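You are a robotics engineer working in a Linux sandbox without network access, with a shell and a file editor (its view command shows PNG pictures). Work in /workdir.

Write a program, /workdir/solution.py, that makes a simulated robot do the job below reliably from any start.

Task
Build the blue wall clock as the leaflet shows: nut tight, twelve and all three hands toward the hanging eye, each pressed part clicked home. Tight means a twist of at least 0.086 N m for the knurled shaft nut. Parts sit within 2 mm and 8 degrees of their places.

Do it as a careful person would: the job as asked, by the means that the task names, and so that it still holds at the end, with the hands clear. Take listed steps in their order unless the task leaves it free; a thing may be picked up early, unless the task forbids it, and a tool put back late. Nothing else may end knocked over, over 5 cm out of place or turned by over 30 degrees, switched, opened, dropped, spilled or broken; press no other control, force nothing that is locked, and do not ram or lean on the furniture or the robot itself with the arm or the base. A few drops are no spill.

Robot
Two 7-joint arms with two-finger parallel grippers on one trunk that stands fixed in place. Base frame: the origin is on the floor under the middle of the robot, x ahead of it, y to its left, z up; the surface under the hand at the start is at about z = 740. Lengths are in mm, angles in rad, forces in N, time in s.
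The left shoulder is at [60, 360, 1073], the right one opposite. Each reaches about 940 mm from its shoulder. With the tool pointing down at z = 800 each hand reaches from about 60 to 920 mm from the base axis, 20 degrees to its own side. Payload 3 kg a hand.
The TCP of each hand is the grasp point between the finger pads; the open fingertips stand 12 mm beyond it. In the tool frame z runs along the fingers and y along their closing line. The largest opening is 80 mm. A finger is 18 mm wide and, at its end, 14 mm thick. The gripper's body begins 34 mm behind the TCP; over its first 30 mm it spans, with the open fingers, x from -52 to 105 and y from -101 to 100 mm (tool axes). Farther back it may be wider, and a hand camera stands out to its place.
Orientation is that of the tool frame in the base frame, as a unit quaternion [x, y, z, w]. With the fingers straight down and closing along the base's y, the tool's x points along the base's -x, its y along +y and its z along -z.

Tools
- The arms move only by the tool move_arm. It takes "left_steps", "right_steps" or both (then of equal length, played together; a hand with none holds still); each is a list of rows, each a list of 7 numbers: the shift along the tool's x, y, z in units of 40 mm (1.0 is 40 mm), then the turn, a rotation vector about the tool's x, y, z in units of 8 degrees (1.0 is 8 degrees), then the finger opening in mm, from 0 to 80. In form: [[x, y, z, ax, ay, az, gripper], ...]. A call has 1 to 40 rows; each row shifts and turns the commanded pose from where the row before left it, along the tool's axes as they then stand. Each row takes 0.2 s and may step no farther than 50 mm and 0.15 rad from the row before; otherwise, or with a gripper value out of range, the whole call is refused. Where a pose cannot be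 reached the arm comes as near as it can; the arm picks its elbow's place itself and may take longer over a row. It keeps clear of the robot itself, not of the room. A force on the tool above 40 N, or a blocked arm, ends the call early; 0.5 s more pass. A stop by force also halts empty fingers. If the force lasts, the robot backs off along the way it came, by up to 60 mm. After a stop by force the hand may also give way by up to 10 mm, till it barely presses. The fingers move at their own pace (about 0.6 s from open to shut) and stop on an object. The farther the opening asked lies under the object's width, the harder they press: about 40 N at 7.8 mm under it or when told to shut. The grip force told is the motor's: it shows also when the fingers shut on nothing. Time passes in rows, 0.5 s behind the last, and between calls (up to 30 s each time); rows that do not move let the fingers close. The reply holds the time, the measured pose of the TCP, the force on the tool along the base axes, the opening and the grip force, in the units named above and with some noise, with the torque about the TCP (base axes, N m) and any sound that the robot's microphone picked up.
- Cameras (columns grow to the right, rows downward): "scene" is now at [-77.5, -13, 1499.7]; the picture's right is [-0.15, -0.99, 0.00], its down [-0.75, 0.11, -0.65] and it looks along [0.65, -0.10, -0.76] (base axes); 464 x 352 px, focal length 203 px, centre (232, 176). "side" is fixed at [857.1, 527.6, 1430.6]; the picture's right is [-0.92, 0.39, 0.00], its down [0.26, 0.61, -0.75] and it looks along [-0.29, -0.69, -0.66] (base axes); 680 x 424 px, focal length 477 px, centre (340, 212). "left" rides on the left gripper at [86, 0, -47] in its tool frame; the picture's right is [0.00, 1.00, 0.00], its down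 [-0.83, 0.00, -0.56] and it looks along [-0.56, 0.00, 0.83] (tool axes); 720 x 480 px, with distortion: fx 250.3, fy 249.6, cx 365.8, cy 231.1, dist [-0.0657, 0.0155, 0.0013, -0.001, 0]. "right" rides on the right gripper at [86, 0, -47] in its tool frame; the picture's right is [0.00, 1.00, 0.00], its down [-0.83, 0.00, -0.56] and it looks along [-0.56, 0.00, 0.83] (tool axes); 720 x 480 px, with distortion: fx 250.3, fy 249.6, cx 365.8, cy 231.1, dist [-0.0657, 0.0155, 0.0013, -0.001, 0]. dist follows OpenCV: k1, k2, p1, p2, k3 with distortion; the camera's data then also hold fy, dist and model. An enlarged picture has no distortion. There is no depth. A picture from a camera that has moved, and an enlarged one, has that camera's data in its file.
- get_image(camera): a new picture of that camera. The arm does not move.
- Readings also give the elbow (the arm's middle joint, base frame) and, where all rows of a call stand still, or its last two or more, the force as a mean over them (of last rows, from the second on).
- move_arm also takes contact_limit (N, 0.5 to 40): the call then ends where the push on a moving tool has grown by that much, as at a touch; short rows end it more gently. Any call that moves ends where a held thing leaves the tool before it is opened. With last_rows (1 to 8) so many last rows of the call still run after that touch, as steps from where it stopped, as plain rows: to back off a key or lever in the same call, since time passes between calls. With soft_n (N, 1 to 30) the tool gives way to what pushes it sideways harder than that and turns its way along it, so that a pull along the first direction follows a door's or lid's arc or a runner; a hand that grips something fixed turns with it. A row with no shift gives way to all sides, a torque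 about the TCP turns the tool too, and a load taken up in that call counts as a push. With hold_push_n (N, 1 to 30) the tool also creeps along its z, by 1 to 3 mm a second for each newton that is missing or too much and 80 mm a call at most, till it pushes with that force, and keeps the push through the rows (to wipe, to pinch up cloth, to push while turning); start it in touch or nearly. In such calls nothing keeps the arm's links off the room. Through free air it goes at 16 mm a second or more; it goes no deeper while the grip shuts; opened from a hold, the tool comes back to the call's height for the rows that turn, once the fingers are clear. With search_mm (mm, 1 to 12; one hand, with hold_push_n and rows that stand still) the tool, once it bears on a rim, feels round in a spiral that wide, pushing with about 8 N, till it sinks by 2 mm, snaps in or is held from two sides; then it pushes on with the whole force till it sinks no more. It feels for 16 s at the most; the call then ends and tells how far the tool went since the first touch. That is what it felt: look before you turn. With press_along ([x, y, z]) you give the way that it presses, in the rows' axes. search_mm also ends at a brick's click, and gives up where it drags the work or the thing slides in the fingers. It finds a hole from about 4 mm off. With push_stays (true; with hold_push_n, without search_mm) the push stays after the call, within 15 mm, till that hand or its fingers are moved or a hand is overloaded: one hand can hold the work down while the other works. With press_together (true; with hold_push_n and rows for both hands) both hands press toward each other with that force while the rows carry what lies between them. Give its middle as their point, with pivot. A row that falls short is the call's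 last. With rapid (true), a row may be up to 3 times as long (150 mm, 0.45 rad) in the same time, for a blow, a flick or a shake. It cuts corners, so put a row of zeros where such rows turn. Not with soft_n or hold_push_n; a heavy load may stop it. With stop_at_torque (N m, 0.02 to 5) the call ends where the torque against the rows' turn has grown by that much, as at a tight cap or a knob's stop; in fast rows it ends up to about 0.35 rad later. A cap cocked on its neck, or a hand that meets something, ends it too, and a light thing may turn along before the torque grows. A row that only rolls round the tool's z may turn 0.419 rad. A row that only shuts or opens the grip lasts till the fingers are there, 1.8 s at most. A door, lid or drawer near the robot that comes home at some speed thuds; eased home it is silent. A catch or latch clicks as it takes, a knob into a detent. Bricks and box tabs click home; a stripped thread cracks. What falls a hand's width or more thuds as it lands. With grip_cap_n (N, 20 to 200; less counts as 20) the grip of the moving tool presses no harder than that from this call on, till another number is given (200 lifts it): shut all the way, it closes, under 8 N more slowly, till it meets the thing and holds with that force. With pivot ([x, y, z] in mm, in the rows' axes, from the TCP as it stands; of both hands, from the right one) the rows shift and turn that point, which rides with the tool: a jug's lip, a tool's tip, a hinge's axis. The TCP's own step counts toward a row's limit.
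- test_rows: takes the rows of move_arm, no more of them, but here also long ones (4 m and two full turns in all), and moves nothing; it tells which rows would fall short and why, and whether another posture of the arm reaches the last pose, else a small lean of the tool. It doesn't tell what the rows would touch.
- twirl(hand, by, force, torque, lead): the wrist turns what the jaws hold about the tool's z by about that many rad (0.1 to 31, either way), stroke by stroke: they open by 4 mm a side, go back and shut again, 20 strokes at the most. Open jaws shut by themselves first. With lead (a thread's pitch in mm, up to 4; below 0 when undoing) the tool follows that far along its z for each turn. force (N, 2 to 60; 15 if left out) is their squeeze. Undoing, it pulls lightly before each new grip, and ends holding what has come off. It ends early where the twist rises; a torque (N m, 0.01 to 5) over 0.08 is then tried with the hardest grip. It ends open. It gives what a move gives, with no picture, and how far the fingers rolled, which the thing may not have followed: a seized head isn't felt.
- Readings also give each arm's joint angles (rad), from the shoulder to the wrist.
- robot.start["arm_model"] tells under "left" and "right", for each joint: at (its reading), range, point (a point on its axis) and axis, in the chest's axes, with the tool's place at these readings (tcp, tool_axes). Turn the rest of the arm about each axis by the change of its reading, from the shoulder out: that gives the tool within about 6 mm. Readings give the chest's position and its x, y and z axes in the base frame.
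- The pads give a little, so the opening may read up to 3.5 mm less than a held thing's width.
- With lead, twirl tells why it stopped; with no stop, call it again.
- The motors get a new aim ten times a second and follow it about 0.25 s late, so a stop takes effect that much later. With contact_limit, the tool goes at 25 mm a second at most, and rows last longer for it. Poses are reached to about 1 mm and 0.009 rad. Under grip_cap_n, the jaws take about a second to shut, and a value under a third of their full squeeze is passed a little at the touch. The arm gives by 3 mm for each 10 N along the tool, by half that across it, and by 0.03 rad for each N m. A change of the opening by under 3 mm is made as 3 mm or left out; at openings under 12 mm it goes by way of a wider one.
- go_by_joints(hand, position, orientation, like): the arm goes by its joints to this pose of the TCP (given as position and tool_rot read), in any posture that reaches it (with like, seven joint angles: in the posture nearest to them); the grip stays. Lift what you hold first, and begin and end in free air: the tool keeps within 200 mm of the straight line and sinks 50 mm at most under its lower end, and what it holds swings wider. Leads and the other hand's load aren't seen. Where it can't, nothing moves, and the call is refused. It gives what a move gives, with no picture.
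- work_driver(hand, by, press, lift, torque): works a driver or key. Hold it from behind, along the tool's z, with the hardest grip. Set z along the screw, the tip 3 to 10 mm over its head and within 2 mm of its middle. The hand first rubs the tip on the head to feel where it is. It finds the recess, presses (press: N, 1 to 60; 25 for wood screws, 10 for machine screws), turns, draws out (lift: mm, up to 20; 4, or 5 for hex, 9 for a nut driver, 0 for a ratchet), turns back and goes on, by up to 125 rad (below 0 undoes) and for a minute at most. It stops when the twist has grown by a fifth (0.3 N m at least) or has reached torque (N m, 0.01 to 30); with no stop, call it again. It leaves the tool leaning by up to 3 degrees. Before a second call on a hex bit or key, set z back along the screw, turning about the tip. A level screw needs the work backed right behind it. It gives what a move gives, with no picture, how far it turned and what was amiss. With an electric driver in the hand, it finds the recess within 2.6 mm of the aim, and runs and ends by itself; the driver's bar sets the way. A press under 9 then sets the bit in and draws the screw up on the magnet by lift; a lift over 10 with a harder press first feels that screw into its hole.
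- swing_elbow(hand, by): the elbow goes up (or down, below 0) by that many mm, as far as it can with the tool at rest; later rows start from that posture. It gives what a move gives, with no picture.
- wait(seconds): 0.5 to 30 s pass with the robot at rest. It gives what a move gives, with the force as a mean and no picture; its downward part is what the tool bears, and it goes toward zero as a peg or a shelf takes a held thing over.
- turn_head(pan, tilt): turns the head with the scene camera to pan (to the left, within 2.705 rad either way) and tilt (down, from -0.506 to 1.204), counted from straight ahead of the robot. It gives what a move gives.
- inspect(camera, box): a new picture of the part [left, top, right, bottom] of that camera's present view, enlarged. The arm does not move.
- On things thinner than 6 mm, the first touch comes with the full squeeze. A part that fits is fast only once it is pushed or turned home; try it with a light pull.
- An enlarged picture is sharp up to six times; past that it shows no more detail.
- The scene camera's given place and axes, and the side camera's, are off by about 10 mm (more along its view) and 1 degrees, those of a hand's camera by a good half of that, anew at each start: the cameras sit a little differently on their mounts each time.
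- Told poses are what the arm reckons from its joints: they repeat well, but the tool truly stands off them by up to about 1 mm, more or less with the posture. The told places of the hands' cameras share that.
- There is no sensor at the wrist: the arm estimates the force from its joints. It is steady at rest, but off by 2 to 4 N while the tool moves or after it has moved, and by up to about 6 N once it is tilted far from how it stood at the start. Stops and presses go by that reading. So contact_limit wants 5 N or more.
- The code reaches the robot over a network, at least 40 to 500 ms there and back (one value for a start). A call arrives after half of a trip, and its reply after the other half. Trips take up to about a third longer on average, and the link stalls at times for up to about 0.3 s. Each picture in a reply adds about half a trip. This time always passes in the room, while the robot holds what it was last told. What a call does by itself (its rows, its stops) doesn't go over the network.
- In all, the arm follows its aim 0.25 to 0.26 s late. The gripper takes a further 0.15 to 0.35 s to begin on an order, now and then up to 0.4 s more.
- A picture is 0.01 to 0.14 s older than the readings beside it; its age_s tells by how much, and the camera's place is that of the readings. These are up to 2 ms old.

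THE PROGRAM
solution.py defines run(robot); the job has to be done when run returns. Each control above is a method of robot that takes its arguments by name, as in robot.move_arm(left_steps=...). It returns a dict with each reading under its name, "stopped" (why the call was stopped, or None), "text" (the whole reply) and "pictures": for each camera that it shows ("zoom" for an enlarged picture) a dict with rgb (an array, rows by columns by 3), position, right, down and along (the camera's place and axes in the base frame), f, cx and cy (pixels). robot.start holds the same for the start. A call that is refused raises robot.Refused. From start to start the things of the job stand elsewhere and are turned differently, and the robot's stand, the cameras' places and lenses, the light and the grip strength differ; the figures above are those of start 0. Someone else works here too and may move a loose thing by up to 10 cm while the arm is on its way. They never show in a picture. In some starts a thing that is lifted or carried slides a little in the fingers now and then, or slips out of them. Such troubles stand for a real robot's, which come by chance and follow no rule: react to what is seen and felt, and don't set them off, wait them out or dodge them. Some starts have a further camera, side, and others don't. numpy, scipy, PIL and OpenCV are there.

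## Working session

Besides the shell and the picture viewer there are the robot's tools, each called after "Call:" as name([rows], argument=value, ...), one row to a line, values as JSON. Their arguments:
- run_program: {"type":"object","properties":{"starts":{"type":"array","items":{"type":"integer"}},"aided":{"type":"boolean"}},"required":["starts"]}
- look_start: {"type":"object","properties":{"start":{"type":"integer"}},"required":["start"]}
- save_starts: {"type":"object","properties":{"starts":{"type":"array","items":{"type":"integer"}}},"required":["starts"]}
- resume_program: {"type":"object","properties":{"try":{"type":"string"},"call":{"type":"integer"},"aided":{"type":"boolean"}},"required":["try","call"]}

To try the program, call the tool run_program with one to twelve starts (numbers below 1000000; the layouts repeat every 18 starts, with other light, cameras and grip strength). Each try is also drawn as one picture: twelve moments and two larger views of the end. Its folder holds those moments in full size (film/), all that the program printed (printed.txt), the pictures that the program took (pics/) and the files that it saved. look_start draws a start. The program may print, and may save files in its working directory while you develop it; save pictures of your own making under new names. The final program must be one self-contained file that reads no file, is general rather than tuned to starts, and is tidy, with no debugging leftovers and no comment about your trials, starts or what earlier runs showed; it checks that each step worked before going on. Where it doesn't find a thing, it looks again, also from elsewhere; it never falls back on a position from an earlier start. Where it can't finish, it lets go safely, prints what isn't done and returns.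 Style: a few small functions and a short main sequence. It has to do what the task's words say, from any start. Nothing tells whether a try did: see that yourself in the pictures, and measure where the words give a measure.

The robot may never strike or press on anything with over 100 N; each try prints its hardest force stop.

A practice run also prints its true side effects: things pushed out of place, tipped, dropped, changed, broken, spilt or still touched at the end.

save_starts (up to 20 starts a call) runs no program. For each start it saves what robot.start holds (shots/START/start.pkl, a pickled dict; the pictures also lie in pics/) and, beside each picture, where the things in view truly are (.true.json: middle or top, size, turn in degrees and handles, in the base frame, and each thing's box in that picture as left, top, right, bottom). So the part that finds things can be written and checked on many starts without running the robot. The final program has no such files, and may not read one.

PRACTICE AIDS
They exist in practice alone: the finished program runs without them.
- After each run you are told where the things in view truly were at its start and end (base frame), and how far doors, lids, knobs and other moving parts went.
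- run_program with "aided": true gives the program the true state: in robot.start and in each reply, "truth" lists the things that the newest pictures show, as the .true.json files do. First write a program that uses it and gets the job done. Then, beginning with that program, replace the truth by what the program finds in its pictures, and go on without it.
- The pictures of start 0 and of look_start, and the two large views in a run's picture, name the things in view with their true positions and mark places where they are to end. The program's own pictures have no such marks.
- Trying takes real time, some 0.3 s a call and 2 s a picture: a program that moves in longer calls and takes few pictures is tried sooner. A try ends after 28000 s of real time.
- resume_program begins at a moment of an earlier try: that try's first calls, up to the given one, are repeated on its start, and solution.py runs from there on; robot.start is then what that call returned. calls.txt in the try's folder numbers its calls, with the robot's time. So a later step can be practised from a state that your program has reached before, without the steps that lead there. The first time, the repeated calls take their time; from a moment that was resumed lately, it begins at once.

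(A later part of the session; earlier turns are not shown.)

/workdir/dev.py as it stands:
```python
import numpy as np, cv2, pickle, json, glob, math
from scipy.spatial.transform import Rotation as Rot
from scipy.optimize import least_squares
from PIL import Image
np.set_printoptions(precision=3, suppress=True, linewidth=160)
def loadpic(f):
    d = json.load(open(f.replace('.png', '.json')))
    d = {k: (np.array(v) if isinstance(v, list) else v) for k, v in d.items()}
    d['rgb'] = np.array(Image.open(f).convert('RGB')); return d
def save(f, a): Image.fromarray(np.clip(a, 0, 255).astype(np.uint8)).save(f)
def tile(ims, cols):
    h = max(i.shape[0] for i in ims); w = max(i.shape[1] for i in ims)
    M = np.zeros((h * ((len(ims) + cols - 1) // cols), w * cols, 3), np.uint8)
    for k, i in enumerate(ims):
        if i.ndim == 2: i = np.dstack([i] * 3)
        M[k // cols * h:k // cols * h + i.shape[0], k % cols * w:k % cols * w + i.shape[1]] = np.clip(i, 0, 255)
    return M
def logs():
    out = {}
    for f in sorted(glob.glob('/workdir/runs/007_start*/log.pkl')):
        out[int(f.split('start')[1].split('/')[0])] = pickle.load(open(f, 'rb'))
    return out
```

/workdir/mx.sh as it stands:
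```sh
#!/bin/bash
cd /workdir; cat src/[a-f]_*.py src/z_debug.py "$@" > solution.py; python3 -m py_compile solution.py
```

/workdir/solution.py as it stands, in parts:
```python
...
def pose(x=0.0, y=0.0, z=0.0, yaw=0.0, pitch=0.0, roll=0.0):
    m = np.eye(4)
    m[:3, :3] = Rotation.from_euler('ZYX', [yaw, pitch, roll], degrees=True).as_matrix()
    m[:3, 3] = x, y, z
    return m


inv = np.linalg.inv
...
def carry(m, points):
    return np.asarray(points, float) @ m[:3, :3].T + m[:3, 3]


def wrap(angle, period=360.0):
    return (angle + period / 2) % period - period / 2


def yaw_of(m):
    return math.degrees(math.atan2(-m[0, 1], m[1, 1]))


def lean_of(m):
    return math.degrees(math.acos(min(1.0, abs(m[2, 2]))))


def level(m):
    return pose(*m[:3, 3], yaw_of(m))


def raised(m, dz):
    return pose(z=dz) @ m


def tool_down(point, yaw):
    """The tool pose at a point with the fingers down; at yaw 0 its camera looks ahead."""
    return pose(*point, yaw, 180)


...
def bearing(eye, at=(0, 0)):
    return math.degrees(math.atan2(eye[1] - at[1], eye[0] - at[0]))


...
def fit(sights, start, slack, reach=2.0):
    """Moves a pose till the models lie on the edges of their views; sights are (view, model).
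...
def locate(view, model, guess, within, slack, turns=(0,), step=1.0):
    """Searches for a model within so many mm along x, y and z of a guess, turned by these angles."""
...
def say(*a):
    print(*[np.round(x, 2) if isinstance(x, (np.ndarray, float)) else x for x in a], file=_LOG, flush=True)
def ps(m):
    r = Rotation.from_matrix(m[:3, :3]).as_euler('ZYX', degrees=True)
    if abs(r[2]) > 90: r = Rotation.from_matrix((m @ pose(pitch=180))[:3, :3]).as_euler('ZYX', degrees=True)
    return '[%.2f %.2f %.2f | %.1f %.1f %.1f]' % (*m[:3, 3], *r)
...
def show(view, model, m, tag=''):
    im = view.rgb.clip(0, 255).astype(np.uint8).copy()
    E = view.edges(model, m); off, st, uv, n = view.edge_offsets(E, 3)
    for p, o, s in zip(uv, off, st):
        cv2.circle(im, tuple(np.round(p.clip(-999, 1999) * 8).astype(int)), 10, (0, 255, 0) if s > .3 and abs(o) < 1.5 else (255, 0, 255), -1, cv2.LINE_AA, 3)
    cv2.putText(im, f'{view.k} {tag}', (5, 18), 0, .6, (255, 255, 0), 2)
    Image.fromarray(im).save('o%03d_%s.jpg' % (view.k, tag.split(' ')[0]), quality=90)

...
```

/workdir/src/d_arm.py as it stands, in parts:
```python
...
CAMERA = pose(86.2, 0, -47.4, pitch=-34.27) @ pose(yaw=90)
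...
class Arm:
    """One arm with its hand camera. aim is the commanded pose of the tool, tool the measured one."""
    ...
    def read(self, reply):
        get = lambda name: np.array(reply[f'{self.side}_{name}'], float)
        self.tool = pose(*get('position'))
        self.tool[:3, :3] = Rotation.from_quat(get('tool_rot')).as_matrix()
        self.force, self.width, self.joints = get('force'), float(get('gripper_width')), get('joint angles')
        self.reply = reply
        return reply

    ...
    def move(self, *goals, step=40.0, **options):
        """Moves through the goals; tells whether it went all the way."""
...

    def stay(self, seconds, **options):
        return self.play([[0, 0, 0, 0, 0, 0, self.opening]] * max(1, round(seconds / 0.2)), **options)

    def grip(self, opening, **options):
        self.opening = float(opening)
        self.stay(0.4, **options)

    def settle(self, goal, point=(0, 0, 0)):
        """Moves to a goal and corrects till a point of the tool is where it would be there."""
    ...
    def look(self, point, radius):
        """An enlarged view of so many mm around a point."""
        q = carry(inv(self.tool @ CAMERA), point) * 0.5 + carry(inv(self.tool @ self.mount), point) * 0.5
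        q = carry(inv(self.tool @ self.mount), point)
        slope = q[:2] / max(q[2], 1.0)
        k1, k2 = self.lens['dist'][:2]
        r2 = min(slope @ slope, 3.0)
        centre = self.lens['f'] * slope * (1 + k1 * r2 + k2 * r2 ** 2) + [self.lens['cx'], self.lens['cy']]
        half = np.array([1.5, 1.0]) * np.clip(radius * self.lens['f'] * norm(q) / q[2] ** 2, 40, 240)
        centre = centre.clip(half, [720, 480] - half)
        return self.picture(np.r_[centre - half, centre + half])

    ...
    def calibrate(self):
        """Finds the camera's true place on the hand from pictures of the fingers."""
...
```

```bash
cd /workdir && cut -c1-260 runs/008_start9/log.txt; grep -n -m45 "" runs/008_start16/log.txt | cut -c1-300
```

```text
  t1.9 r [450.10 -399.80 999.70 | 0.1 -0.2 0.1] w80.0/80 g0 F [ 0.2 -0.1  0.5] q7 -0.07 
  t3.7 l [560.90 279.00 1044.50 | 0.1 -0.1 -0.0] w15.7/16 g0 F [ 1.5  0.1 -1.7] q7 0.15 
  t4.8 l [560.90 279.00 1044.50 | 0.1 -0.1 -0.0] w15.7/16 g0 F [ 1.5  0.  -1.5] q7 0.15 
  t6.5 l [560.90 279.10 1044.50 | 0.1 -0.1 -0.0] w49.6/50 g0 F [ 1.6 -0.1 -1.7] q7 0.15 
  t7.6 l [560.90 279.10 1044.50 | 0.1 -0.1 -0.0] w49.6/50 g0 F [ 1.5  0.1 -1.6] q7 0.15 
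  t9.3 l [560.90 279.10 1044.50 | 0.1 -0.1 -0.0] w79.5/80 g0 F [ 1.5  0.1 -1.5] q7 0.15 
  t10.3 l [560.90 279.10 1044.50 | 0.1 -0.1 -0.0] w79.5/80 g0 F [ 1.5  0.2 -1.6] q7 0.15 
cal 0.9 [-1.54 0.78 -5.46 | -0.3 -0.0 0.5]
  t13.0 l [720.50 357.60 839.30 | 20.7 0.1 0.0] w79.5/80 g0 F [-0.8  0.3 -0.1] q7 0.36 
mov1 [692.96 347.45 740.04 | -69.4 -0.0 -0.0] 0.97 in hand [-29.20 0.14 -99.30 | -90.2 -0.1 0.1]
  t14.3 l [692.50 346.80 789.60 | 20.8 -0.1 -0.0] w79.5/80 g0 F [-0.4  0.5 -0.8] q7 0.37 
mov2 [692.67 347.53 740.56 | -69.4 0.0 0.0] 0.83 in hand [0.45 0.57 -49.04 | -90.1 -0.1 0.0]
  t16.1 l [692.50 346.90 789.50 | 20.8 -0.0 -0.0] w67.6/68 g0 F [-0.4  0.6 -0.9] q7 0.37 
  t17.2 l [692.60 346.70 761.90 | 20.8 -0.0 -0.0] w67.6/68 g0 F [-0.1 -1.  -0.4] q7 0.37 
  t18.1 l [692.30 347.90 761.80 | 20.8 -0.0 -0.0] w67.6/68 g0 F [ 1.5 -0.8 -0.8] q7 0.37 
  t20.0 l [692.30 347.90 761.90 | 20.8 -0.0 -0.0] w55.1/0 g40 F [ 1.3 -0.7 -0.9] q7 0.37 
mov3 [692.32 347.95 740.83 | -69.4 0.0 0.0] 0.73 in hand [0.04 0.02 -21.07 | -90.2 -0.1 0.0]
  t21.4 l [692.00 347.80 821.10 | 20.8 0.1 0.0] w55.1/0 g40 F [-0.6  1.6 -1.5] q7 0.37 
mov4 [691.96 347.92 799.98 | -69.0 0.3 -0.2] 0.81 in hand [0.04 0.10 -21.12 | -89.8 0.2 -0.2]
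  t24.0 l [706.50 29.60 830.50 | 7.7 -0.2 -0.2] w55.1/0 g40 F [ 0.3  1.6 -2.3] q7 0.64 
case1 [689.30 27.37 740.32 | -81.6 -0.0 0.0] 0.56 in hand [-17.43 0.49 -90.16 | -89.3 0.3 -0.0]
  t25.8 l [688.50 26.70 781.50 | 8.3 -0.2 -0.4] w55.1/0 g40 F [ 1.1  0.8 -0.1] q7 0.67 
  t26.7 l [688.50 26.90 781.50 | 8.3 -0.1 -0.4] w55.1/0 g40 F [ 0.8  0.6 -0.6] q7 0.67 
  t27.6 l [689.50 28.20 781.40 | 8.3 -0.1 -0.4] w55.1/0 g39 F [-0.8  0.2  0.3] q7 0.66 
  t28.4 l [689.50 26.80 781.20 | 8.3 -0.1 -0.4] w55.1/0 g40 F [-0.3  0.2  0.2] q7 0.66 
case2 [688.88 26.83 741.03 | -81.6 -0.0 0.0] 0.47 in hand [-0.66 0.27 -40.16 | -89.8 0.2 -0.1]
  t29.7 l [688.30 26.90 777.20 | 8.3 -0.1 -0.4] w55.1/0 g40 F [0.  0.  1.6] q7 0.67 
offset [-0.12 -0.49 15.05 | 0.1 -0.1 -0.1]
  t30.5 l [687.90 27.00 775.90 | 8.3 -0.1 -0.4] w55.1/0 g40 F [-0.5  0.6  1.1] q7 0.67 
offset [-0.28 -0.87 13.75 | 0.1 -0.1 -0.1]
  t31.4 l [688.30 27.00 774.90 | 8.3 -0.1 -0.4] w55.1/0 g41 F [-0.5  0.6 -0.9] q7 0.67 
offset [-0.22 -0.48 12.75 | 0.1 -0.1 -0.1]
  t32.2 l [688.30 27.00 775.00 | 8.3 -0.1 -0.4] w55.1/0 g40 F [-0.5  0.5 -0.8] q7 0.67 
offset [-0.22 -0.48 12.85 | 0.1 -0.1 -0.1]
  t33.1 l [688.10 26.80 773.80 | 8.3 -0.1 -0.4] w55.1/0 g40 F [ 1.2  0.2 -1.7] q7 0.67 
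offset [-0.05 -0.70 11.65 | 0.1 -0.1 -0.1]
  t33.9 l [688.40 27.00 772.40 | 8.3 -0.1 -0.4] w55.1/0 g40 F [ 1.   0.8 -1.1] q7 0.67 
offset [-0.21 -0.38 10.25 | 0.1 -0.1 -0.1]
  t34.8 l [688.50 27.00 771.80 | 8.3 -0.1 -0.5] w55.1/0 g40 F [ 1.5  0.6 -0.7] q7 0.67 
offset [-0.15 -0.28 9.65 | 0.1 -0.2 -0.1]
  t35.6 l [687.30 26.90 770.20 | 8.3 -0.1 -0.2] w55.1/0 g41 F [ 1.8  0.5 -1.6] q7 0.67 
offset [-0.31 -1.48 8.05 | 0.1 0.0 -0.1]
  t36.5 l [688.00 26.80 769.30 | 8.3 -0.1 -0.2] w55.1/0 g40 F [ 0.   0.  -0.3] q7 0.67 
offset [-0.11 -0.80 7.15 | 0.1 0.0 -0.1]
  t37.3 l [688.20 26.80 768.20 | 8.3 -0.1 -0.2] w55.1/0 g40 F [ 0.8 -0.1 -0.3] q7 0.67 
offset [-0.08 -0.60 6.05 | 0.1 0.0 -0.1]
  t38.2 l [688.20 26.70 768.00 | 8.3 -0.1 -0.1] w55.1/0 g40 F [0.8 0.2 1.6] q7 0.67 
offset [-0.02 -0.61 5.85 | 0.1 0.1 -0.1]
  t39.0 l [688.20 26.60 767.90 | 8.3 -0.1 -0.1] w55.1/0 g40 F [0.1 0.5 4.1] q7 0.67 
offset [0.08 -0.63 5.75 | 0.1 0.1 -0.1]
  t39.9 l [688.20 26.50 767.90 | 8.3 -0.1 -0.1] w55.1/0 g40 F [-0.8  0.8  6. ] q7 0.67 
offset [0.17 -0.64 5.75 | 0.1 0.1 -0.1]
  t40.7 l [688.20 26.40 767.90 | 8.3 -0.1 -0.1] w55.1/0 g40 F [-1.9  1.5  7.9] q7 0.67 
offset [0.27 -0.66 5.75 | 0.1 0.1 -0.1]
  t42.4 l [688.50 26.30 768.00 | 8.3 -0.1 -0.1] w55.1/0 g40 F [-2.6  2.1  9.7] q7 0.67 
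offset 10 [0.42 -0.38 5.85 | 0.1 0.1 -0.1]
  t44.1 l [688.50 26.30 767.90 | 8.3 -0.2 -0.1] w55.1/0 g40 F [-8.4  5.3 21.3] q7 0.67 
offset 20 [0.42 -0.33 5.75 | 0.1 0.1 0.1]
  t45.7 l [688.10 26.60 766.60 | 8.3 -0.2 -0.1] w55.1/0 g39 F [-12.2   6.8  28. ] q7 0.67 heard: snap
offset 30 [0.06 -0.69 4.45 | 0.1 0.1 0.1]
  t48.2 l [688.60 26.80 766.50 | 8.3 -0.2 -0.1] w64.1/64 g0 F [ 1.8 -0.3 -0.3] q7 0.67 
  t49.3 l [688.10 26.90 810.60 | 8.3 0.0 -0.0] w64.1/64 g0 F [ 0.3  1.  -2.1] q7 0.67 
mov5 [688.63 27.66 743.76 | -81.8 -0.0 0.0] 0.9 in hand [0.58 0.51 -66.84 | -90.0 -0.1 -0.0]
case3 [688.30 27.26 739.50 | -81.9 -0.0 0.0] 0.75 in hand [0.22 0.12 -71.10 | -90.0 -0.2 -0.0]
mov in case [-0.35 0.39 4.26 | 0.0 0.0 -0.0]
  t51.4 l [688.50 26.40 812.00 | 8.1 -0.1 0.1] w33.9/34 g0 F [-0.4  0.  -1.5] q7 0.67 
  t54.7 l [426.40 389.10 833.70 | 82.9 0.1 0.1] w33.9/34 g0 F [-0.7  1.2  0. ] q7 1.34 
  t55.8 l [430.20 419.20 804.10 | 82.8 0.1 0.1] w33.9/34 g0 F [ 0.5  1.4 -1.3] q7 1.11 
bat1 [426.28 389.89 747.47 | -96.8 -1.7 -0.0] 0.87 in hand [-29.48 0.04 -56.68 | -179.6 -1.7 0.2]
  t57.1 l [426.50 391.10 769.10 | 82.9 0.0 0.2] w33.9/34 g0 F [0.  0.7 0. ] q7 1.07 
bat2 [426.42 391.26 747.40 | -96.8 -2.2 -0.0] 0.76 in hand [0.15 0.04 -21.70 | -179.6 -2.2 0.2]
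  t58.5 l [426.00 390.90 761.70 | 82.8 0.1 0.1] w33.9/34 g0 F [ 0.3 -0.3  2.3] q7 1.05 stops so far: 1, the hardest at 40 N | stopped in row 2 (left hand): the force on the tool passed its limit at 40 N (the readings are from after the stop); the commanded pos
  t59.4 l [426.30 391.10 761.30 | 82.6 0.3 -0.5] w33.1/34 g0 F [-6.2 -3.  14.9] q7 1.03 stops so far: 1, the hardest at 40 N
  t60.2 l [426.60 391.10 760.70 | 82.5 0.5 -1.4] w32.5/34 g0 F [-12.9  -2.9  32. ] q7 1.01 stops so far: 1, the hardest at 40 N
  t61.2 l [427.80 391.10 760.50 | 82.3 0.5 -2.0] w34.2/34 g1 F [-0.3 -3.1  1.3] q7 1.00 stops so far: 2, the hardest at 46 N | stopped in row 1 (left hand): the force on the tool passed its limit at 46 N (the readings are from after the stop); the commanded po
  t62.6 l [427.60 391.60 760.60 | 82.4 0.5 -1.8] w12.2/0 g40 F [-0.5 -0.7  4.2] q7 1.00 stops so far: 2, the hardest at 46 N
bat3 [427.87 390.29 747.97 | -97.4 -0.9 0.0] 0.76 in hand [-1.16 -0.06 -12.64 | -179.7 -0.5 -1.7]
  t64.0 l [427.80 391.40 829.70 | 82.3 0.5 -1.7] w12.2/0 g40 F [ 1.  -0.1 -0.4] q7 1.25 stops so far: 2, the hardest at 46 N
bat4 [427.68 387.87 819.00 | -97.7 -3.1 0.0] 0.77 in hand [-3.43 -0.03 -10.73 | -180.0 -2.6 -1.7]
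  t67.9 l [669.60 29.60 811.00 | 98.3 -0.3 0.4] w12.2/0 g40 F [ 1.6  0.9 -1.2] q7 2.02 stops so far: 2, the hardest at 46 N
mov6 [688.40 26.77 745.54 | -81.9 0.0 0.0] 0.92 in hand [-5.81 -18.67 -65.30 | 179.9 -0.3 0.4]
  t69.5 l [671.90 28.00 793.80 | 98.3 0.3 -0.7] w12.2/0 g40 F [-0.6  2.7 21.1] q7 1.98 stops so far: 2, the hardest at 46 N
  t70.3 l [671.90 27.80 792.60 | 98.5 0.7 -1.7] w12.2/0 g40 F [-2.6  5.1 35.5] q7 1.98 stops so far: 2, the hardest at 46 N
  t71.3 l [673.30 27.20 794.40 | 98.6 0.8 -1.9] w12.2/0 g40 F [-0.2  2.   5.5] q7 1.98 stops so far: 3, the hardest at 49 N | stopped in row 1 (left hand): the force on the tool passed its limit at 49 N (the readings are from after the stop); the commanded pos
  t72.1 l [672.90 27.40 793.30 | 98.6 1.3 -2.9] w12.2/0 g40 F [ 3.3  1.3 18.4] q7 1.98 stops so far: 3, the hardest at 49 N
mov7 [688.24 26.68 745.65 | -81.9 0.0 0.0] 0.82 in hand [-1.98 -12.64 -48.40 | 179.5 1.2 -2.9]
  t73.3 l [672.90 27.40 793.10 | 98.6 1.4 -3.0] w12.2/0 g40 F [ 2.2  2.2 21.1] q7 1.98 stops so far: 3, the hardest at 49 N
offset [0.86 -14.64 36.93 | 0.4 -0.9 1.3]
  t74.2 l [672.90 27.40 793.00 | 98.6 1.3 -3.1] w12.2/0 g41 F [ 1.   2.7 23.3] q7 1.98 stops so far: 3, the hardest at 49 N
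offset [0.85 -14.63 36.82 | 0.4 -0.8 1.3]
  t75.1 l [672.90 27.30 793.00 | 98.6 1.3 -3.1] w12.2/0 g40 F [ 0.9  2.8 23.2] q7 1.98 stops so far: 3, the hardest at 49 N
offset [0.95 -14.64 36.82 | 0.4 -0.8 1.3]
  t76.0 l [672.90 27.30 792.90 | 98.7 1.3 -3.1] w12.2/0 g40 F [-0.2  3.3 25.1] q7 1.98 stops so far: 3, the hardest at 49 N
offset [0.95 -14.64 36.72 | 0.5 -0.8 1.3]
  t76.8 l [673.00 27.20 792.50 | 98.7 1.5 -3.2] w12.2/0 g40 F [-1.2  3.9 27.1] q7 1.98 stops so far: 3, the hardest at 49 N
offset [1.09 -14.52 36.34 | 0.5 -1.0 1.5]
  t77.7 l [673.00 27.20 792.40 | 98.7 1.4 -3.3] w12.2/0 g40 F [-2.4  4.4 28.7] q7 1.98 stops so far: 3, the hardest at 49 N
offset [1.08 -14.50 36.23 | 0.5 -0.9 1.6]
  t78.5 l [673.00 27.10 792.30 | 98.7 1.4 -3.3] w12.2/0 g40 F [-3.6  5.  31. ] q7 1.98 stops so far: 3, the hardest at 49 N
offset [1.18 -14.52 36.13 | 0.5 -0.9 1.6]
  t79.4 l [673.00 27.10 792.20 | 98.7 1.4 -3.5] w12.2/0 g40 F [-4.6  5.5 32.9] q7 1.98 stops so far: 3, the hardest at 49 N
offset [1.18 -14.49 36.04 | 0.5 -1.0 1.7]
  t80.2 l [673.00 27.10 792.00 | 98.7 1.5 -3.4] w12.2/0 g40 F [-5.3  5.8 34.7] q7 1.98 stops so far: 3, the hardest at 49 N
offset [1.19 -14.50 35.84 | 0.5 -1.0 1.7]
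  t81.1 l [673.20 27.10 792.30 | 98.8 1.5 -3.5] w12.2/0 g40 F [-6.4  6.4 36.3] q7 1.98 stops so far: 3, the hardest at 49 N
offset [1.22 -14.27 36.14 | 0.6 -1.0 1.8]
  t82.4 l [674.80 26.60 794.10 | 98.8 1.6 -3.8] w12.2/0 g40 F [-1.8  0.6  6.7] q7 1.98 stops so far: 4, the hardest at 49 N | stopped in row 1 (left hand): the force on the tool passed its limit at 41 N (the readings are from after the stop); the commanded pos
offset [1.96 -12.71 37.95 | 0.6 -1.1 2.1]
  t84.0 l [675.20 26.20 793.90 | 98.8 1.7 -3.9] w12.2/0 g40 F [-2.2  2.  11. ] q7 1.98 stops so far: 4, the hardest at 49 N
offset 10 [2.43 -12.36 37.76 | 0.6 -1.2 2.1]
  t85.7 l [676.30 25.60 793.20 | 98.8 1.9 -4.2] w12.2/0 g40 F [-4.7  2.4 19.1] q7 1.98 stops so far: 4, the hardest at 49 N
offset 20 [3.21 -11.30 37.07 | 0.6 -1.4 2.4]
  t87.0 l [677.20 25.20 791.70 | 98.9 1.9 -4.5] w12.2/0 g40 F [-1.4  0.7  1.7] q7 1.98 stops so far: 5, the hardest at 49 N | stopped in row 4 (left hand): the force on the tool passed its limit at 40 N (the readings are from after the stop); the commanded pos
offset 30 [3.74 -10.39 35.58 | 0.8 -1.5 2.8]
bat5 [678.57 21.49 782.09 | -80.2 -1.5 2.8] 0.59 in hand [-3.55 -0.03 -9.76 | -179.1 0.5 -1.7]
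  t88.8 l [676.80 25.00 791.60 | 98.8 2.0 -4.4] w22.0/22 g0 F [-1.3 -0.4 -0.8] q7 1.98 stops so far: 5, the hardest at 49 N
  t90.6 l [677.30 24.10 840.30 | 98.8 1.9 -4.5] w22.3/22 g0 F [ 0.9  1.4 -0.1] q7 1.97 stops so far: 5, the hardest at 49 N
mov8 [691.40 27.32 744.00 | -81.0 0.0 0.0] 0.34 in hand [4.24 -6.89 -97.04 | -180.0 1.9 -4.5]
bat6 [671.50 22.17 751.66 | -81.5 0.0 0.0] 0.13 in hand [1.96 12.93 -87.88 | 179.5 1.9 -4.5]
battery in mov [1.96 -20.47 7.66 | -0.6 0.0 0.0]
1:  t2.4 r [449.20 -400.40 1000.10 | 0.1 -0.0 0.1] w79.9/80 g0 F [-0.1  1.6  0.9] q7 -0.01 
2:  t4.2 l [485.00 366.60 1004.50 | 0.0 0.1 0.0] w15.5/16 g0 F [0.1 1.4 0.2] q7 -0.02 
3:  t5.2 l [485.00 366.60 1004.50 | 0.0 0.1 0.0] w15.5/16 g0 F [0.2 1.3 0.2] q7 -0.02 
4:  t6.7 l [485.00 366.60 1004.50 | 0.0 0.1 0.0] w49.6/50 g0 F [0.2 1.4 0.2] q7 -0.02 
5:  t7.7 l [485.00 366.60 1004.50 | 0.0 0.1 0.0] w49.6/50 g0 F [0.1 1.3 0.2] q7 -0.02 
6:  t9.4 l [485.00 366.60 1004.50 | 0.0 0.1 0.0] w79.5/80 g0 F [0.1 1.3 0.2] q7 -0.02 
7:  t10.4 l [485.00 366.60 1004.50 | 0.0 0.1 0.0] w79.5/80 g0 F [0.2 1.4 0.1] q7 -0.02 
8:cal 0.88 [2.97 -7.52 -1.55 | 0.2 -0.5 -0.9]
9:  t13.1 l [427.30 85.50 839.40 | 2.7 -0.1 -0.0] w79.5/80 g0 F [1.  0.3 1.6] q7 0.82 
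10:mov1 [397.95 83.57 738.87 | -87.0 -0.0 -0.0] 1.0 in hand [-29.33 -0.39 -100.55 | -89.6 0.1 0.0]
11:  t14.3 l [398.40 83.60 789.10 | 2.7 -0.1 -0.1] w79.5/80 g0 F [0.2 1.5 1. ] q7 0.96 
12:mov2 [397.55 83.49 739.77 | -87.0 -0.0 -0.0] 0.82 in hand [-0.84 0.06 -49.33 | -89.6 0.1 0.0]
13:  t15.9 l [398.50 83.60 788.60 | 3.0 -0.1 -0.1] w67.7/68 g0 F [0.2 0.4 1.5] q7 0.97 
14:  t16.9 l [397.50 83.70 760.00 | 3.0 0.0 -0.1] w67.7/68 g0 F [1.4 0.4 0.5] q7 1.02 
15:  t17.7 l [397.40 83.80 761.30 | 3.0 -0.1 -0.1] w67.7/68 g0 F [1.4 0.4 1. ] q7 1.02 
16:  t18.5 l [397.40 83.80 761.20 | 3.0 -0.1 -0.1] w67.7/68 g0 F [1.4 0.3 1. ] q7 1.02 
17:  t20.4 l [397.40 83.60 760.70 | 3.0 -0.1 -0.1] w55.1/0 g45 F [1.9 1.  1.2] q7 1.02 
18:mov3 [397.61 83.59 739.52 | -86.9 -0.0 -0.0] 0.81 in hand [0.22 0.05 -21.17 | -89.9 0.2 0.0]
19:  t21.6 l [396.90 84.20 820.60 | 3.0 0.0 -0.1] w55.1/0 g45 F [ 0.3  1.7 -0.6] q7 0.90 
20:mov4 [396.87 84.22 799.43 | -86.8 0.0 -0.5] 0.78 in hand [-0.00 0.07 -21.17 | -89.8 0.2 -0.4]
21:  t26.6 l [522.60 149.10 828.40 | 142.7 0.5 0.3] w55.1/0 g45 F [ 0.3  1.4 -0.7] q7 2.07 left hand out of reach, approached as far as the arm can: row 19 (row 19: joint 7 at its end (1 is at the shoulder); short by 7.0 mm and 0.157 rad)
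22:case1 [575.91 166.92 739.62 | 93.2 -0.0 0.0] 0.64 in hand [-31.00 -46.93 -88.76 | -49.7 -0.6 0.1]
23:  t27.8 l [526.20 145.10 815.90 | 142.4 0.4 0.2] w55.1/0 g44 F [1.7 1.2 1.1] q7 2.07 left hand out of reach, approached as far as the arm can: row 2 (row 2: joint 7 at its end (1 is at the shoulder); short by 14.0 mm and 0.0 rad)
24:  t28.6 l [534.90 140.70 811.60 | 141.9 0.8 0.3] w55.1/0 g45 F [1.3 0.3 0.7] q7 2.06 left hand out of reach, approached as far as the arm can: row 1 (row 1: joint 7 at its end (1 is at the shoulder); short by 22.0 mm and 0.0 rad)
25:  t29.5 l [550.30 138.80 802.00 | 142.1 0.7 0.4] w55.1/0 g45 F [1.7 0.1 0.7] q7 2.07 left hand out of reach, approached as far as the arm can: row 1 (row 1: joint 7 at its end (1 is at the shoulder); short by 11.0 mm and 0.0 rad)
26:  t30.6 l [588.60 143.60 781.90 | 142.1 0.9 0.4] w55.1/0 g46 F [-1.5  1.4  6.2] q7 2.07 
27:case2 [576.50 166.24 740.73 | 93.0 -0.0 0.0] 0.44 in hand [24.10 -10.74 -40.71 | -49.0 -1.0 0.3]
28:  t33.7 l [450.30 162.30 864.00 | 142.1 0.7 0.2] w55.1/0 g45 F [ 1.4  0.6 -0.2] q7 2.06 
29:  t34.7 l [476.90 138.80 840.80 | 141.4 0.8 0.3] w55.1/0 g45 F [2.4 0.9 0.4] q7 2.07 left hand out of reach, approached as far as the arm can: row 2 (row 2: joint 7 at its end (1 is at the shoulder); short by 34.0 mm and 0.0 rad)
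30:  t35.5 l [483.90 133.90 835.50 | 141.4 0.8 0.3] w55.1/0 g45 F [ 0.  -0.1 -0.5] q7 2.08 left hand out of reach, approached as far as the arm can: row 1 (row 1: joint 7 at its end (1 is at the shoulder); short by 20.0 mm and 0.0 rad)
31:  t36.3 l [493.50 128.80 830.20 | 140.8 0.9 0.3] w55.1/0 g45 F [1.9 0.6 0.2] q7 2.08 left hand out of reach, approached as far as the arm can: row 1 (row 1: joint 7 at its end (1 is at the shoulder); short by 26.0 mm and 0.0 rad)
32:offset [-33.44 84.69 68.30 | -42.0 0.5 -1.4]
33:  t37.1 l [493.30 129.00 829.40 | 140.8 0.9 0.3] w55.1/0 g45 F [ 0.6  0.5 -0.3] q7 2.08 
34:offset [-33.23 84.88 67.50 | -42.0 0.5 -1.4]
35:  t37.9 l [493.30 128.10 828.20 | 140.8 0.9 0.3] w55.1/0 g45 F [0.8 0.9 0.4] q7 2.08 
36:offset [-34.13 84.93 66.30 | -42.0 0.5 -1.4]
37:  t38.7 l [493.30 127.90 827.00 | 140.8 0.9 0.3] w55.1/0 g44 F [1.3 0.3 0.2] q7 2.08 
38:offset [-34.33 84.94 65.10 | -42.0 0.5 -1.4]
39:  t39.5 l [493.20 128.10 825.80 | 140.8 0.9 0.3] w55.1/0 g45 F [ 0.1 -0.6  0.4] q7 2.08 
40:offset [-34.13 85.03 63.90 | -42.0 0.5 -1.4]
41:  t40.3 l [493.20 128.10 825.90 | 140.8 0.9 0.3] w55.1/0 g45 F [ 0.  -0.6  0.3] q7 2.08 
42:offset [-34.13 85.03 64.00 | -42.0 0.5 -1.4]
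43:  t41.0 l [493.50 128.30 824.80 | 140.8 0.9 0.3] w55.1/0 g45 F [ 0.2 -1.1  1.5] q7 2.08 
44:offset [-33.94 84.72 62.90 | -42.0 0.5 -1.4]
45:  t41.9 l [493.30 128.20 823.70 | 140.8 0.9 0.3] w55.1/0 g45 F [ 0.9 -0.3  1.5] q7 2.08 
```

```bash
cd /workdir && grep -h "stopped in" runs/008_start9/log.txt | head -1 | cut -c100-600; python3 -c "
import pickle
s=pickle.load(open('shots/9/start.pkl','rb'))
for j in s['arm_model']['left']['joints'] if 'joints' in s['arm_model']['left'] else s['arm_model']['left'].items(): print(j)
print([j['range'] for j in s['arm_model']['right']['joints']])
"; head -5 runs/008_start9/calls.txt | cut -c1-200; grep -n "" runs/008_start9/calls.txt | sed -n 44,52p | cut -c1-150; cat > ov.py <<'E'
import sys,glob
from dev import *
run=sys.argv[1]; cols=int(sys.argv[2]); sc=float(sys.argv[3]); fs=[]
for p in sys.argv[4:]: fs+=sorted(glob.glob(f'runs/{run}/{p}'))
save('/tmp/a.png',tile([cv2.resize(np.array(Image.open(f).convert('RGB')),None,fx=sc,fy=sc,interpolation=cv2.INTER_AREA) for f in fs],cols))
E
python3 ov.py 008_start9 3 .7 'o*mov3*' 'o*case2*' 'o*mov5*' 'o*bat2*' 'o*bat4*' 'o*mov7*'
```

```text
: 1, the hardest at 40 N | stopped in row 2 (left hand): the force on the tool passed its limit at 40 N (the readings are from after the stop); the commanded pose is now the measured one
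('at', [0.09023, -0.09058, 0.06877, 2.24764, 0.0075, 0.98279, 0.15568])
('range', [[-2.86234, 2.86234], [-1.72788, 1.72788], [-2.86234, 2.86234], [0.10472, 3.03687], [-2.86234, 2.86234], [-0.57596, 3.12414], [-3.64774, 2.07694]])
('point', [[60.0, 360.0, 0.0], [60.0, 360.0, 0.0], [31.5, 362.6, 314.7], [112.6, 349.5, 322.2], [473.7, 292.6, 178.3], [473.7, 292.6, 178.3], [560.8, 279.1, 71.5]])
('axis', [[0.0, 0.0, -1.0], [0.0901, 0.9959, 0.0], [0.0901, -0.0082, -0.9959], [0.1581, 0.9874, 0.0062], [-0.8229, 0.1283, 0.5535], [0.154, 0.9881, 0.0], [-0.0014, 0.0002, 1.0]])
('slides', [False, False, False, False, False, False, False])
('tcp', [560.9, 279.0, -28.5])
('tool_axes', [[-1.0, -0.0011, -0.0014], [-0.0011, 1.0, -0.0002], [0.0014, -0.0002, -1.0]])
1 1.9 s move_arm
2 3.7 s move_arm
3 4.8 s move_arm
4 4.9 s inspect
5 6.5 s move_arm
44:44 44.1 s move_arm
45:45 45.7 s move_arm
46:46 48.2 s move_arm
47:47 49.3 s move_arm
48:48 49.5 s inspect
49:49 49.8 s inspect
50:50 51.4 s move_arm
51:51 54.7 s move_arm
52:52 55.8 s move_armTraceback (most recent call last):
  File "<string>", line 5, in <module>
    print([j['range'] for j in s['arm_model']['right']['joints']])
                               ~~~~~~~~~~~~~~~~~~~~~~~^^^^^^^^^^
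KeyError: 'joints'
```

View /tmp/a.png

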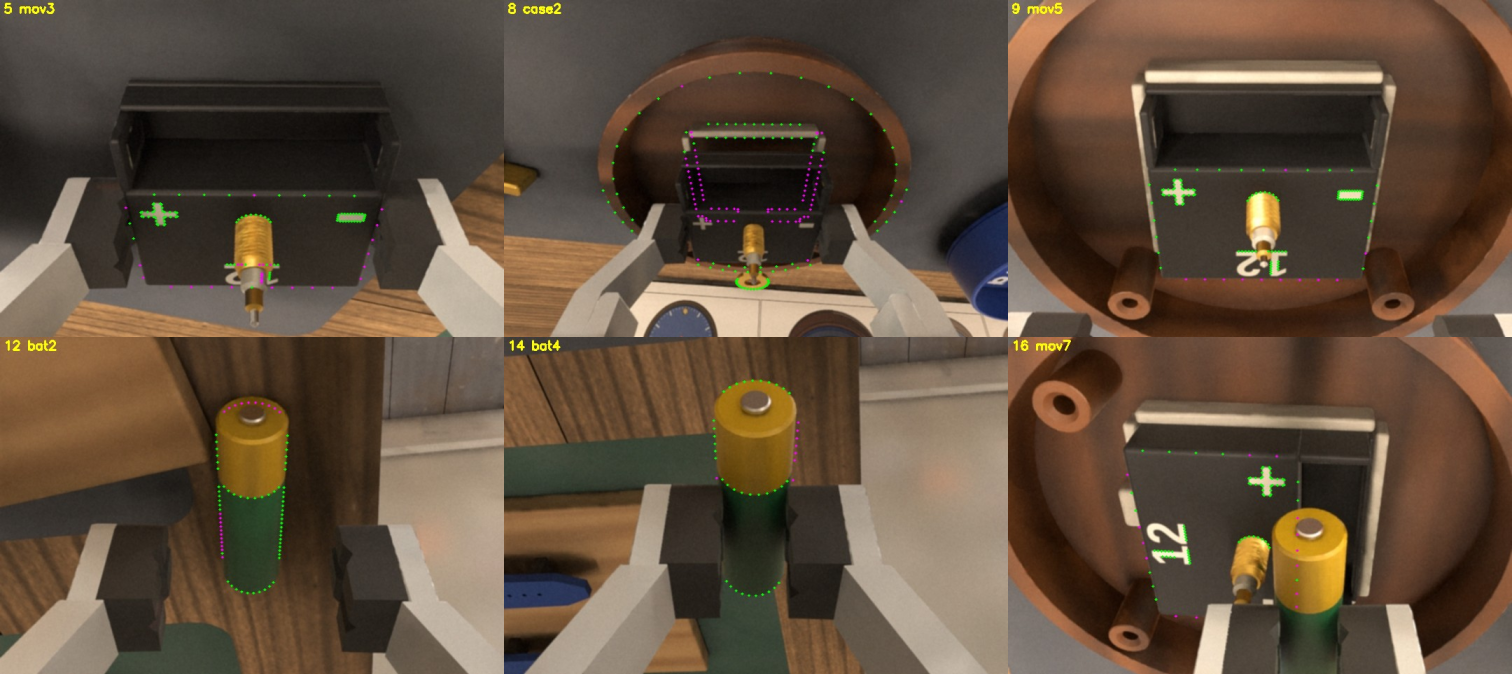

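```bash
cd /workdir
python3 - <<'E'
s=open('/workdir/src/d_arm.py').read()
s=s.replace('''    def stay(self''','''    def twist(self, m):
        """The wrist's angle at a pose of the tool."""
        return wrap(yaw_of(m) - bearing(m[:3, 3], self.shoulder) + 45) - 45

    def travel(self, goal, height=850.0):
        """Goes up, across and down to a goal, turning the wrist the way it has room."""
        here = self.aim
        height = max(height, min(here[2, 3], goal[2, 3]))
        ends = [np.r_[m[:2, 3], max(height, m[2, 3]), self.twist(m)] for m in (here, goal)]
        way = [tool_down(p[:3], p[3] + bearing(p, self.shoulder)) for p in np.linspace(*ends, 4)]
        return self.move(*way[here[2, 3] > height - 1:], goal, step=45)

    def stay(self''')
s=s.replace("        q = carry(inv(self.tool @ CAMERA), point) * 0.5 + carry(inv(self.tool @ self.mount), point) * 0.5\n","")
open('/workdir/src/d_arm.py','w').write(s)
E
cat > xh.py <<'E'

def true_pose(robot, name, dy=0, dz=0, k=0):
    t = [t for t in robot.start['truth'] if t['name'] == name][k]
    return pose(*t['centre'][:2], t['foot_top_z'][0], t['yaw']) @ pose(y=dy, z=dz)
FLIP = pose(pitch=180)
def see(A, model, guess, radius, tag, within=(3, 3, 0), slack=(2, 2, 1.5, 0, 0, 2), turns=(0,), more=(), at=(0,0,0)):
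    v = A.look(carry(guess, at), radius)
    m, q = locate(v, model, guess, within, slack, turns)
    if more: m, q = fit([(u, model) for u in (v, *more)], m, slack, 1)
    say(tag, ps(m), q, 'in hand', ps(inv(A.tool @ FLIP) @ m)); show(v, model, m, tag)
    return m, v
def pick(A, model, m, G, width, radius, tag, slack=(2, 2, 1.5, 0, 0, 2), cap=200, at=(0,0,0), over=25):
    """G: tool in the part's frame"""
    say('==== pick', tag)
    A.opening = width
    A.travel(raised(m @ G, over + 45) @ pose(x=-50)); m, v1 = see(A, model, m, radius, tag + '1', slack=slack, at=at)
    A.move(raised(m @ G, over)); m, v2 = see(A, model, m, radius, tag + '2', more=[v1], slack=slack, at=at, within=(1, 1, 0))
    A.settle(raised(m @ G, 0)); A.grip(0, grip_cap_n=cap); A.stay(.6)
    m, v = see(A, model, m, radius, tag + '3', slack=(2, 2, .05, *slack[3:]), at=at, within=(1, 1, 0))
    g = inv(A.tool) @ m
    A.move(raised(A.aim, 6), step=3); A.move(raised(A.aim, 40))
    m, v = see(A, model, A.tool @ g, radius, tag + '4', slack=(2, 2, .05, 2, 2, slack[5]), at=at, within=(1, 1, 0))
    return inv(A.tool) @ m
def upright(m): return tool_down(m[:3, 3], yaw_of(m))
def bring(A, grasp, target, dz):
    goal = raised(target, dz) @ inv(grasp)
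    if lean_of(goal) < 1.5:
        goal = upright(goal); goal = pose(*(raised(target, dz)[:3, 3] - (goal @ grasp)[:3, 3])) @ goal
    return goal
def off(A, grasp, target, tag=''): say('   offset', tag, ps(inv(target) @ A.tool @ grasp))
def lower(A, grasp, target, dz, to=-1.5, pushes=(), limit=6):
    A.settle(bring(A, grasp, target, dz), grasp[:3, 3]); off(A, grasp, target, 'above')
    A.move(raised(A.aim, to - dz), step=1, contact_limit=limit); off(A, grasp, target, 'touch')
    for n in pushes:
        A.stay(1, hold_push_n=n); off(A, grasp, target, n); A.aim = A.tool.copy()
        if 'heard' in A.reply['text']: break
def leave(A, gap=5, up=40):
    A.grip(A.width + 2 + gap); A.move(raised(A.aim, up), step=20)
def start(robot):
    A = Arm(robot, 'left'); R = Arm(robot, 'right')
    R.move(tool_down((450, -450, 1000), 0))
    say('cal', A.calibrate(), ps(inv(CAMERA) @ A.mount))
    return A
def keep(A, **kw): pickle.dump(dict(kw, mount=A.mount, opening=A.opening), open('state.pkl', 'wb'))
E
cat > x2.py <<'E'
def run(robot):
    A = start(robot)
    case = true_pose(robot, 'wooden clock case', -13.5)
    mov = true_pose(robot, 'quartz clock movement', -5)
    variant = case[1, 3] > 70
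    g = pick(A, movement_edges, mov, pose(z=17.5 + 12.5, yaw=90) @ FLIP, 24, 45, 'mov', at=(0, 0, 17))
    home = lambda: case @ pose(z=4.3)
    A.travel(bring(A, g, home(), 70) @ pose(x=-30)); case, v = see(A, case_edges, case, 85, 'case1')
    lower(A, g, home(), 11, pushes=(15, 22, 30)); leave(A)
    mov, v = see(A, movement_edges, home(), 45, 'mov5', at=(0, 0, 17))
    t = [t for t in robot.start['truth'] if t['name'] == 'clock battery'][0]
    bat = pose(*t['centre'], t['yaw'])
    opts = [pose(0, 0, 11, y) @ FLIP for y in (90, -90)] if variant else [pose(s * 14.5, 0, 9, y) @ FLIP for y, s in ((0, 1), (180, -1))]
    bay = lambda: mov @ pose(0, -18.8, 9.5)
    G = min(opts, key=lambda G: max(abs(A.twist(bat @ G) + 30), abs(A.twist(bay() @ G) + 30)))
    g = pick(A, battery_edges, bat, G, 60 if variant else 24, 35, 'bat', slack=(2, 2, 1.5, 0, 0, 2))
    g = inv(A.tool) @ level(A.tool @ g)
    A.travel(bring(A, g, bay(), 60) @ pose(x=-30)); mov, v = see(A, movement_edges, mov, 45, 'mov6', at=(0, 0, 17))
    lower(A, g, bay(), 18, to=3); see(A, battery_edges, A.tool @ g, 35, 'bat5')
    leave(A, 3, 45); b, v = see(A, battery_edges, raised(bay(), 3), 40, 'bat6', within=(2, 2, 5)); say('bat in mov', ps(inv(mov) @ b))
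    A.opening = 0
    G = pose(0, -20, 0, 90) @ FLIP
    A.travel(raised(mov @ G, 70), 800); A.move(raised(mov @ G, 42)); A.move(raised(mov @ G, 27), step=1, contact_limit=6)
    for n in (10, 15, 22, 30):
        A.stay(1, hold_push_n=n); say('tip', ps(inv(mov) @ A.tool)); A.aim = A.tool.copy()
        if 'heard' in A.reply['text']: break
    A.move(raised(A.aim, 45)); mov, v = see(A, movement_edges, mov, 45, 'mov7', at=(0, 0, 17))
    b, v = see(A, battery_edges, bay(), 40, 'bat7', within=(2, 2, 5)); say('bat in mov', ps(inv(mov) @ b))
    # rubber
    ROUND = (2, 2, 1.5, 0, 0, 0)
    w = level(true_pose(robot, 'rubber shaft washer'))
    g = pick(A, rubber_edges, w, pose(z=10, yaw=90) @ FLIP, 30, 18, 'rub', slack=ROUND, cap=20)
    seat = lambda: mov @ pose(z=17.5)
    A.travel(bring(A, g, seat(), 60) @ pose(x=-30)); mov, v = see(A, movement_edges, mov, 45, 'mov8', at=(0, 0, 17))
    lower(A, g, seat(), 22, to=1); see(A, rubber_edges, A.tool @ g, 20, 'rub5', slack=ROUND); leave(A)
    w, v = see(A, rubber_edges, seat(), 25, 'rub6', slack=ROUND); say('rubber in mov', ps(inv(mov) @ w))
    # dial
    dial = true_pose(robot, 'blue dial pan', dz=8)
    g = pick(A, dial_edges, dial, pose(yaw=-90 if variant else 0) @ pose(0, -62.9, 20.25 + 1, 0) @ FLIP, 14, 75, 'dial', over=30)
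    seat = lambda: mov @ pose(z=21.5)
    A.travel(bring(A, g, seat(), 75), 880)
    mov, v = see(A, movement_edges, mov, 70, 'mov9', at=(0, 0, 17), slack=(.01, .01, .01, 0, 0, 0), within=(0, 0, 0))
    A.move(bring(A, g, seat(), 25)); see(A, dial_edges, A.tool @ g, 75, 'dial5', slack=(2, 2, 1, 2, 2, 2))
    lower(A, g, seat(), 20, pushes=(10,)); see(A, dial_edges, A.tool @ g, 75, 'dial6', slack=(2, 2, 1, 2, 2, 2)); leave(A)
    A.travel(raised(mov @ pose(yaw=90) @ FLIP, 120) @ pose(x=-20)); dial, v = see(A, dial_edges, seat(), 75, 'dial7', slack=(2, 2, 2, 2, 2, 2))
    say('dial in mov', ps(inv(mov) @ dial))
    keep(A, case=case, mov=mov, dial=dial, truth=robot.start['truth'])
E
./mx.sh xh.py x2.py
```

```text
(no output)
```

Call:
run_program(starts=[12,7], aided=true)

```text
start 12: the program crashed; ended at 14 s after 10 calls; force stops 0; side effects: none; picture: runs/009_start12/film.png
truly, at the start (base frame, mm): wooden clock case middle [607.0, 100.0, 751.0], turned -76.0 degrees; rubber shaft washer middle [418.0, 298.0, 760.0], turned -88.0 degrees; blue dial pan middle [610.0, 314.0, 760.0], turned -72.0 degrees; brass shaft washer middle [421.0, 243.0, 760.0], turned -88.0 degrees; quartz clock movement middle [412.0, 58.0, 759.0], turned -92.0 degrees; clock battery middle [374.0, 274.0, 756.0], turned 109.0 degrees; knurled shaft nut middle [423.0, 189.0, 762.0], turned -88.0 degrees; hour stud middle [392.0, -21.0, 761.0], turned -90.0 degrees; hour stud middle [348.0, -21.0, 761.0], turned -90.0 degrees; hour stud middle [392.0, -65.0, 761.0], turned -90.0 degrees; hour stud middle [348.0, -65.0, 761.0], turned -90.0 degrees; short clock hand middle [362.0, -118.0, 760.0], turned -90.0 degrees; long clock hand middle [371.0, -173.0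, 760.0], turned -90.0 degrees; sweep hand middle [367.0, -228.0, 761.0], turned -90.0 degrees; glazed clock bezel middle [522.0, -114.0, 747.0], turned -94.0 degrees; dial rest middle [610.0, 314.0, 746.0], turned -72.0 degrees
truly, at the end (base frame, mm): wooden clock case middle [607.0, 100.0, 751.0], turned -76.0 degrees; rubber shaft washer middle [418.0, 298.0, 760.0], turned -88.0 degrees; blue dial pan middle [610.0, 314.0, 760.0], turned -72.0 degrees; brass shaft washer middle [421.0, 243.0, 760.0], turned -88.0 degrees; quartz clock movement middle [412.0, 58.0, 759.0], turned -92.0 degrees; clock battery middle [374.0, 274.0, 756.0], turned 109.0 degrees; knurled shaft nut middle [423.0, 189.0, 762.0], turned -88.0 degrees; hour stud middle [392.0, -65.0, 761.0], turned -90.0 degrees; hour stud middle [348.0, -65.0, 761.0], turned -90.0 degrees; short clock hand middle [362.0, -118.0, 760.0], turned -90.0 degrees; long clock hand middle [371.0, -173.0, 760.0], turned -90.0 degrees; sweep hand middle [367.0, -228.0, 761.0], turned -90.0 degrees; glazed clock bezel middle [522.0, -114.0, 747.0], turned -94.0 degrees; knurled pillar nut middle [535.0, -523.0, 827.0], turned -90.0 degrees; damaged dark wheel middle [470.0, -420.0, 787.0], turned -90.0 degrees; train bridge middle [535.0, -610.0, 818.0], turned -90.0 degrees
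Traceback (most recent call last):
  File "solution.py", line 560, in run
    g = pick(A, movement_edges, mov, pose(z=17.5 + 12.5, yaw=90) @ FLIP, 24, 45, 'mov', at=(0, 0, 17))
  File "solution.py", line 526, in pick
    A.travel(raised(m @ G, over + 45) @ pose(x=-50)); m, v1 = see(A, model, m, radius, tag + '1', slack=slack, at=at)
    ~~~~~~~~^^^^^^^^^^^^^^^^^^^^^^^^^^^^^^^^^^^^^^^^
  File "solution.py", line 429, in travel
    return self.move(*way[here[2, 3] > height - 1:], goal, step=45)
                      ~~~^^^^^^^^^^^^^^^^^^^^^^^^^^
TypeError: slice indices must be integers or None or have an __index__ method

start 7: the program crashed; ended at 10 s after 10 calls; force stops 0; side effects: none; picture: runs/009_start7/film.png
truly, at the start (base frame, mm): wooden clock case middle [596.0, 42.0, 751.0], turned -104.0 degrees; rubber shaft washer middle [407.0, 245.0, 760.0], turned -90.0 degrees; blue dial pan middle [585.0, 228.0, 760.0], turned -77.0 degrees; brass shaft washer middle [407.0, 190.0, 760.0], turned -90.0 degrees; quartz clock movement middle [404.0, 46.0, 759.0], turned -144.0 degrees; clock battery middle [323.0, 342.0, 747.0], turned 23.0 degrees; knurled shaft nut middle [407.0, 135.0, 762.0], turned -90.0 degrees; hour stud middle [412.0, -42.0, 761.0], turned -86.0 degrees; hour stud middle [369.0, -45.0, 761.0], turned -86.0 degrees; hour stud middle [416.0, -85.0, 761.0], turned -86.0 degrees; hour stud middle [372.0, -88.0, 761.0], turned -86.0 degrees; short clock hand middle [390.0, -140.0, 760.0], turned -86.0 degrees; long clock hand middle [403.0, -195.0, 760.0], turned -86.0 degrees; sweep hand middle [403.0, -250.0, 761.0], turned -86.0 degrees; glazed clock bezel middle [631.0, -214.0, 747.0], turned -174.0 degrees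; dial rest middle [585.0, 228.0, 746.0], turned -77.0 degrees
truly, at the end (base frame, mm): wooden clock case middle [596.0, 42.0, 751.0], turned -104.0 degrees; rubber shaft washer middle [407.0, 245.0, 760.0], turned -90.0 degrees; blue dial pan middle [585.0, 228.0, 760.0], turned -77.0 degrees; brass shaft washer middle [407.0, 190.0, 760.0], turned -90.0 degrees; quartz clock movement middle [404.0, 46.0, 759.0], turned -144.0 degrees; clock battery middle [323.0, 342.0, 747.0], turned 23.0 degrees; knurled shaft nut middle [407.0, 135.0, 762.0], turned -90.0 degrees; hour stud middle [412.0, -42.0, 761.0], turned -86.0 degrees; hour stud middle [369.0, -45.0, 761.0], turned -86.0 degrees; hour stud middle [416.0, -85.0, 761.0], turned -86.0 degrees; hour stud middle [372.0, -88.0, 761.0], turned -86.0 degrees; short clock hand middle [390.0, -140.0, 760.0], turned -86.0 degrees; long clock hand middle [403.0, -195.0, 760.0], turned -86.0 degrees; sweep hand middle [403.0, -250.0, 761.0], turned -86.0 degrees; glazed clock bezel middle [631.0, -214.0, 747.0], turned -174.0 degrees; damaged dark wheel middle [470.0, -470.0, 787.0], turned -90.0 degrees
Traceback (most recent call last):
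  File "solution.py", line 560, in run
    g = pick(A, movement_edges, mov, pose(z=17.5 + 12.5, yaw=90) @ FLIP, 24, 45, 'mov', at=(0, 0, 17))
  File "solution.py", line 526, in pick
    A.travel(raised(m @ G, over + 45) @ pose(x=-50)); m, v1 = see(A, model, m, radius, tag + '1', slack=slack, at=at)
    ~~~~~~~~^^^^^^^^^^^^^^^^^^^^^^^^^^^^^^^^^^^^^^^^
  File "solution.py", line 429, in travel
    return self.move(*way[here[2, 3] > height - 1:], goal, step=45)
                      ~~~^^^^^^^^^^^^^^^^^^^^^^^^^^
TypeError: slice indices must be integers or None or have an __index__ method
```

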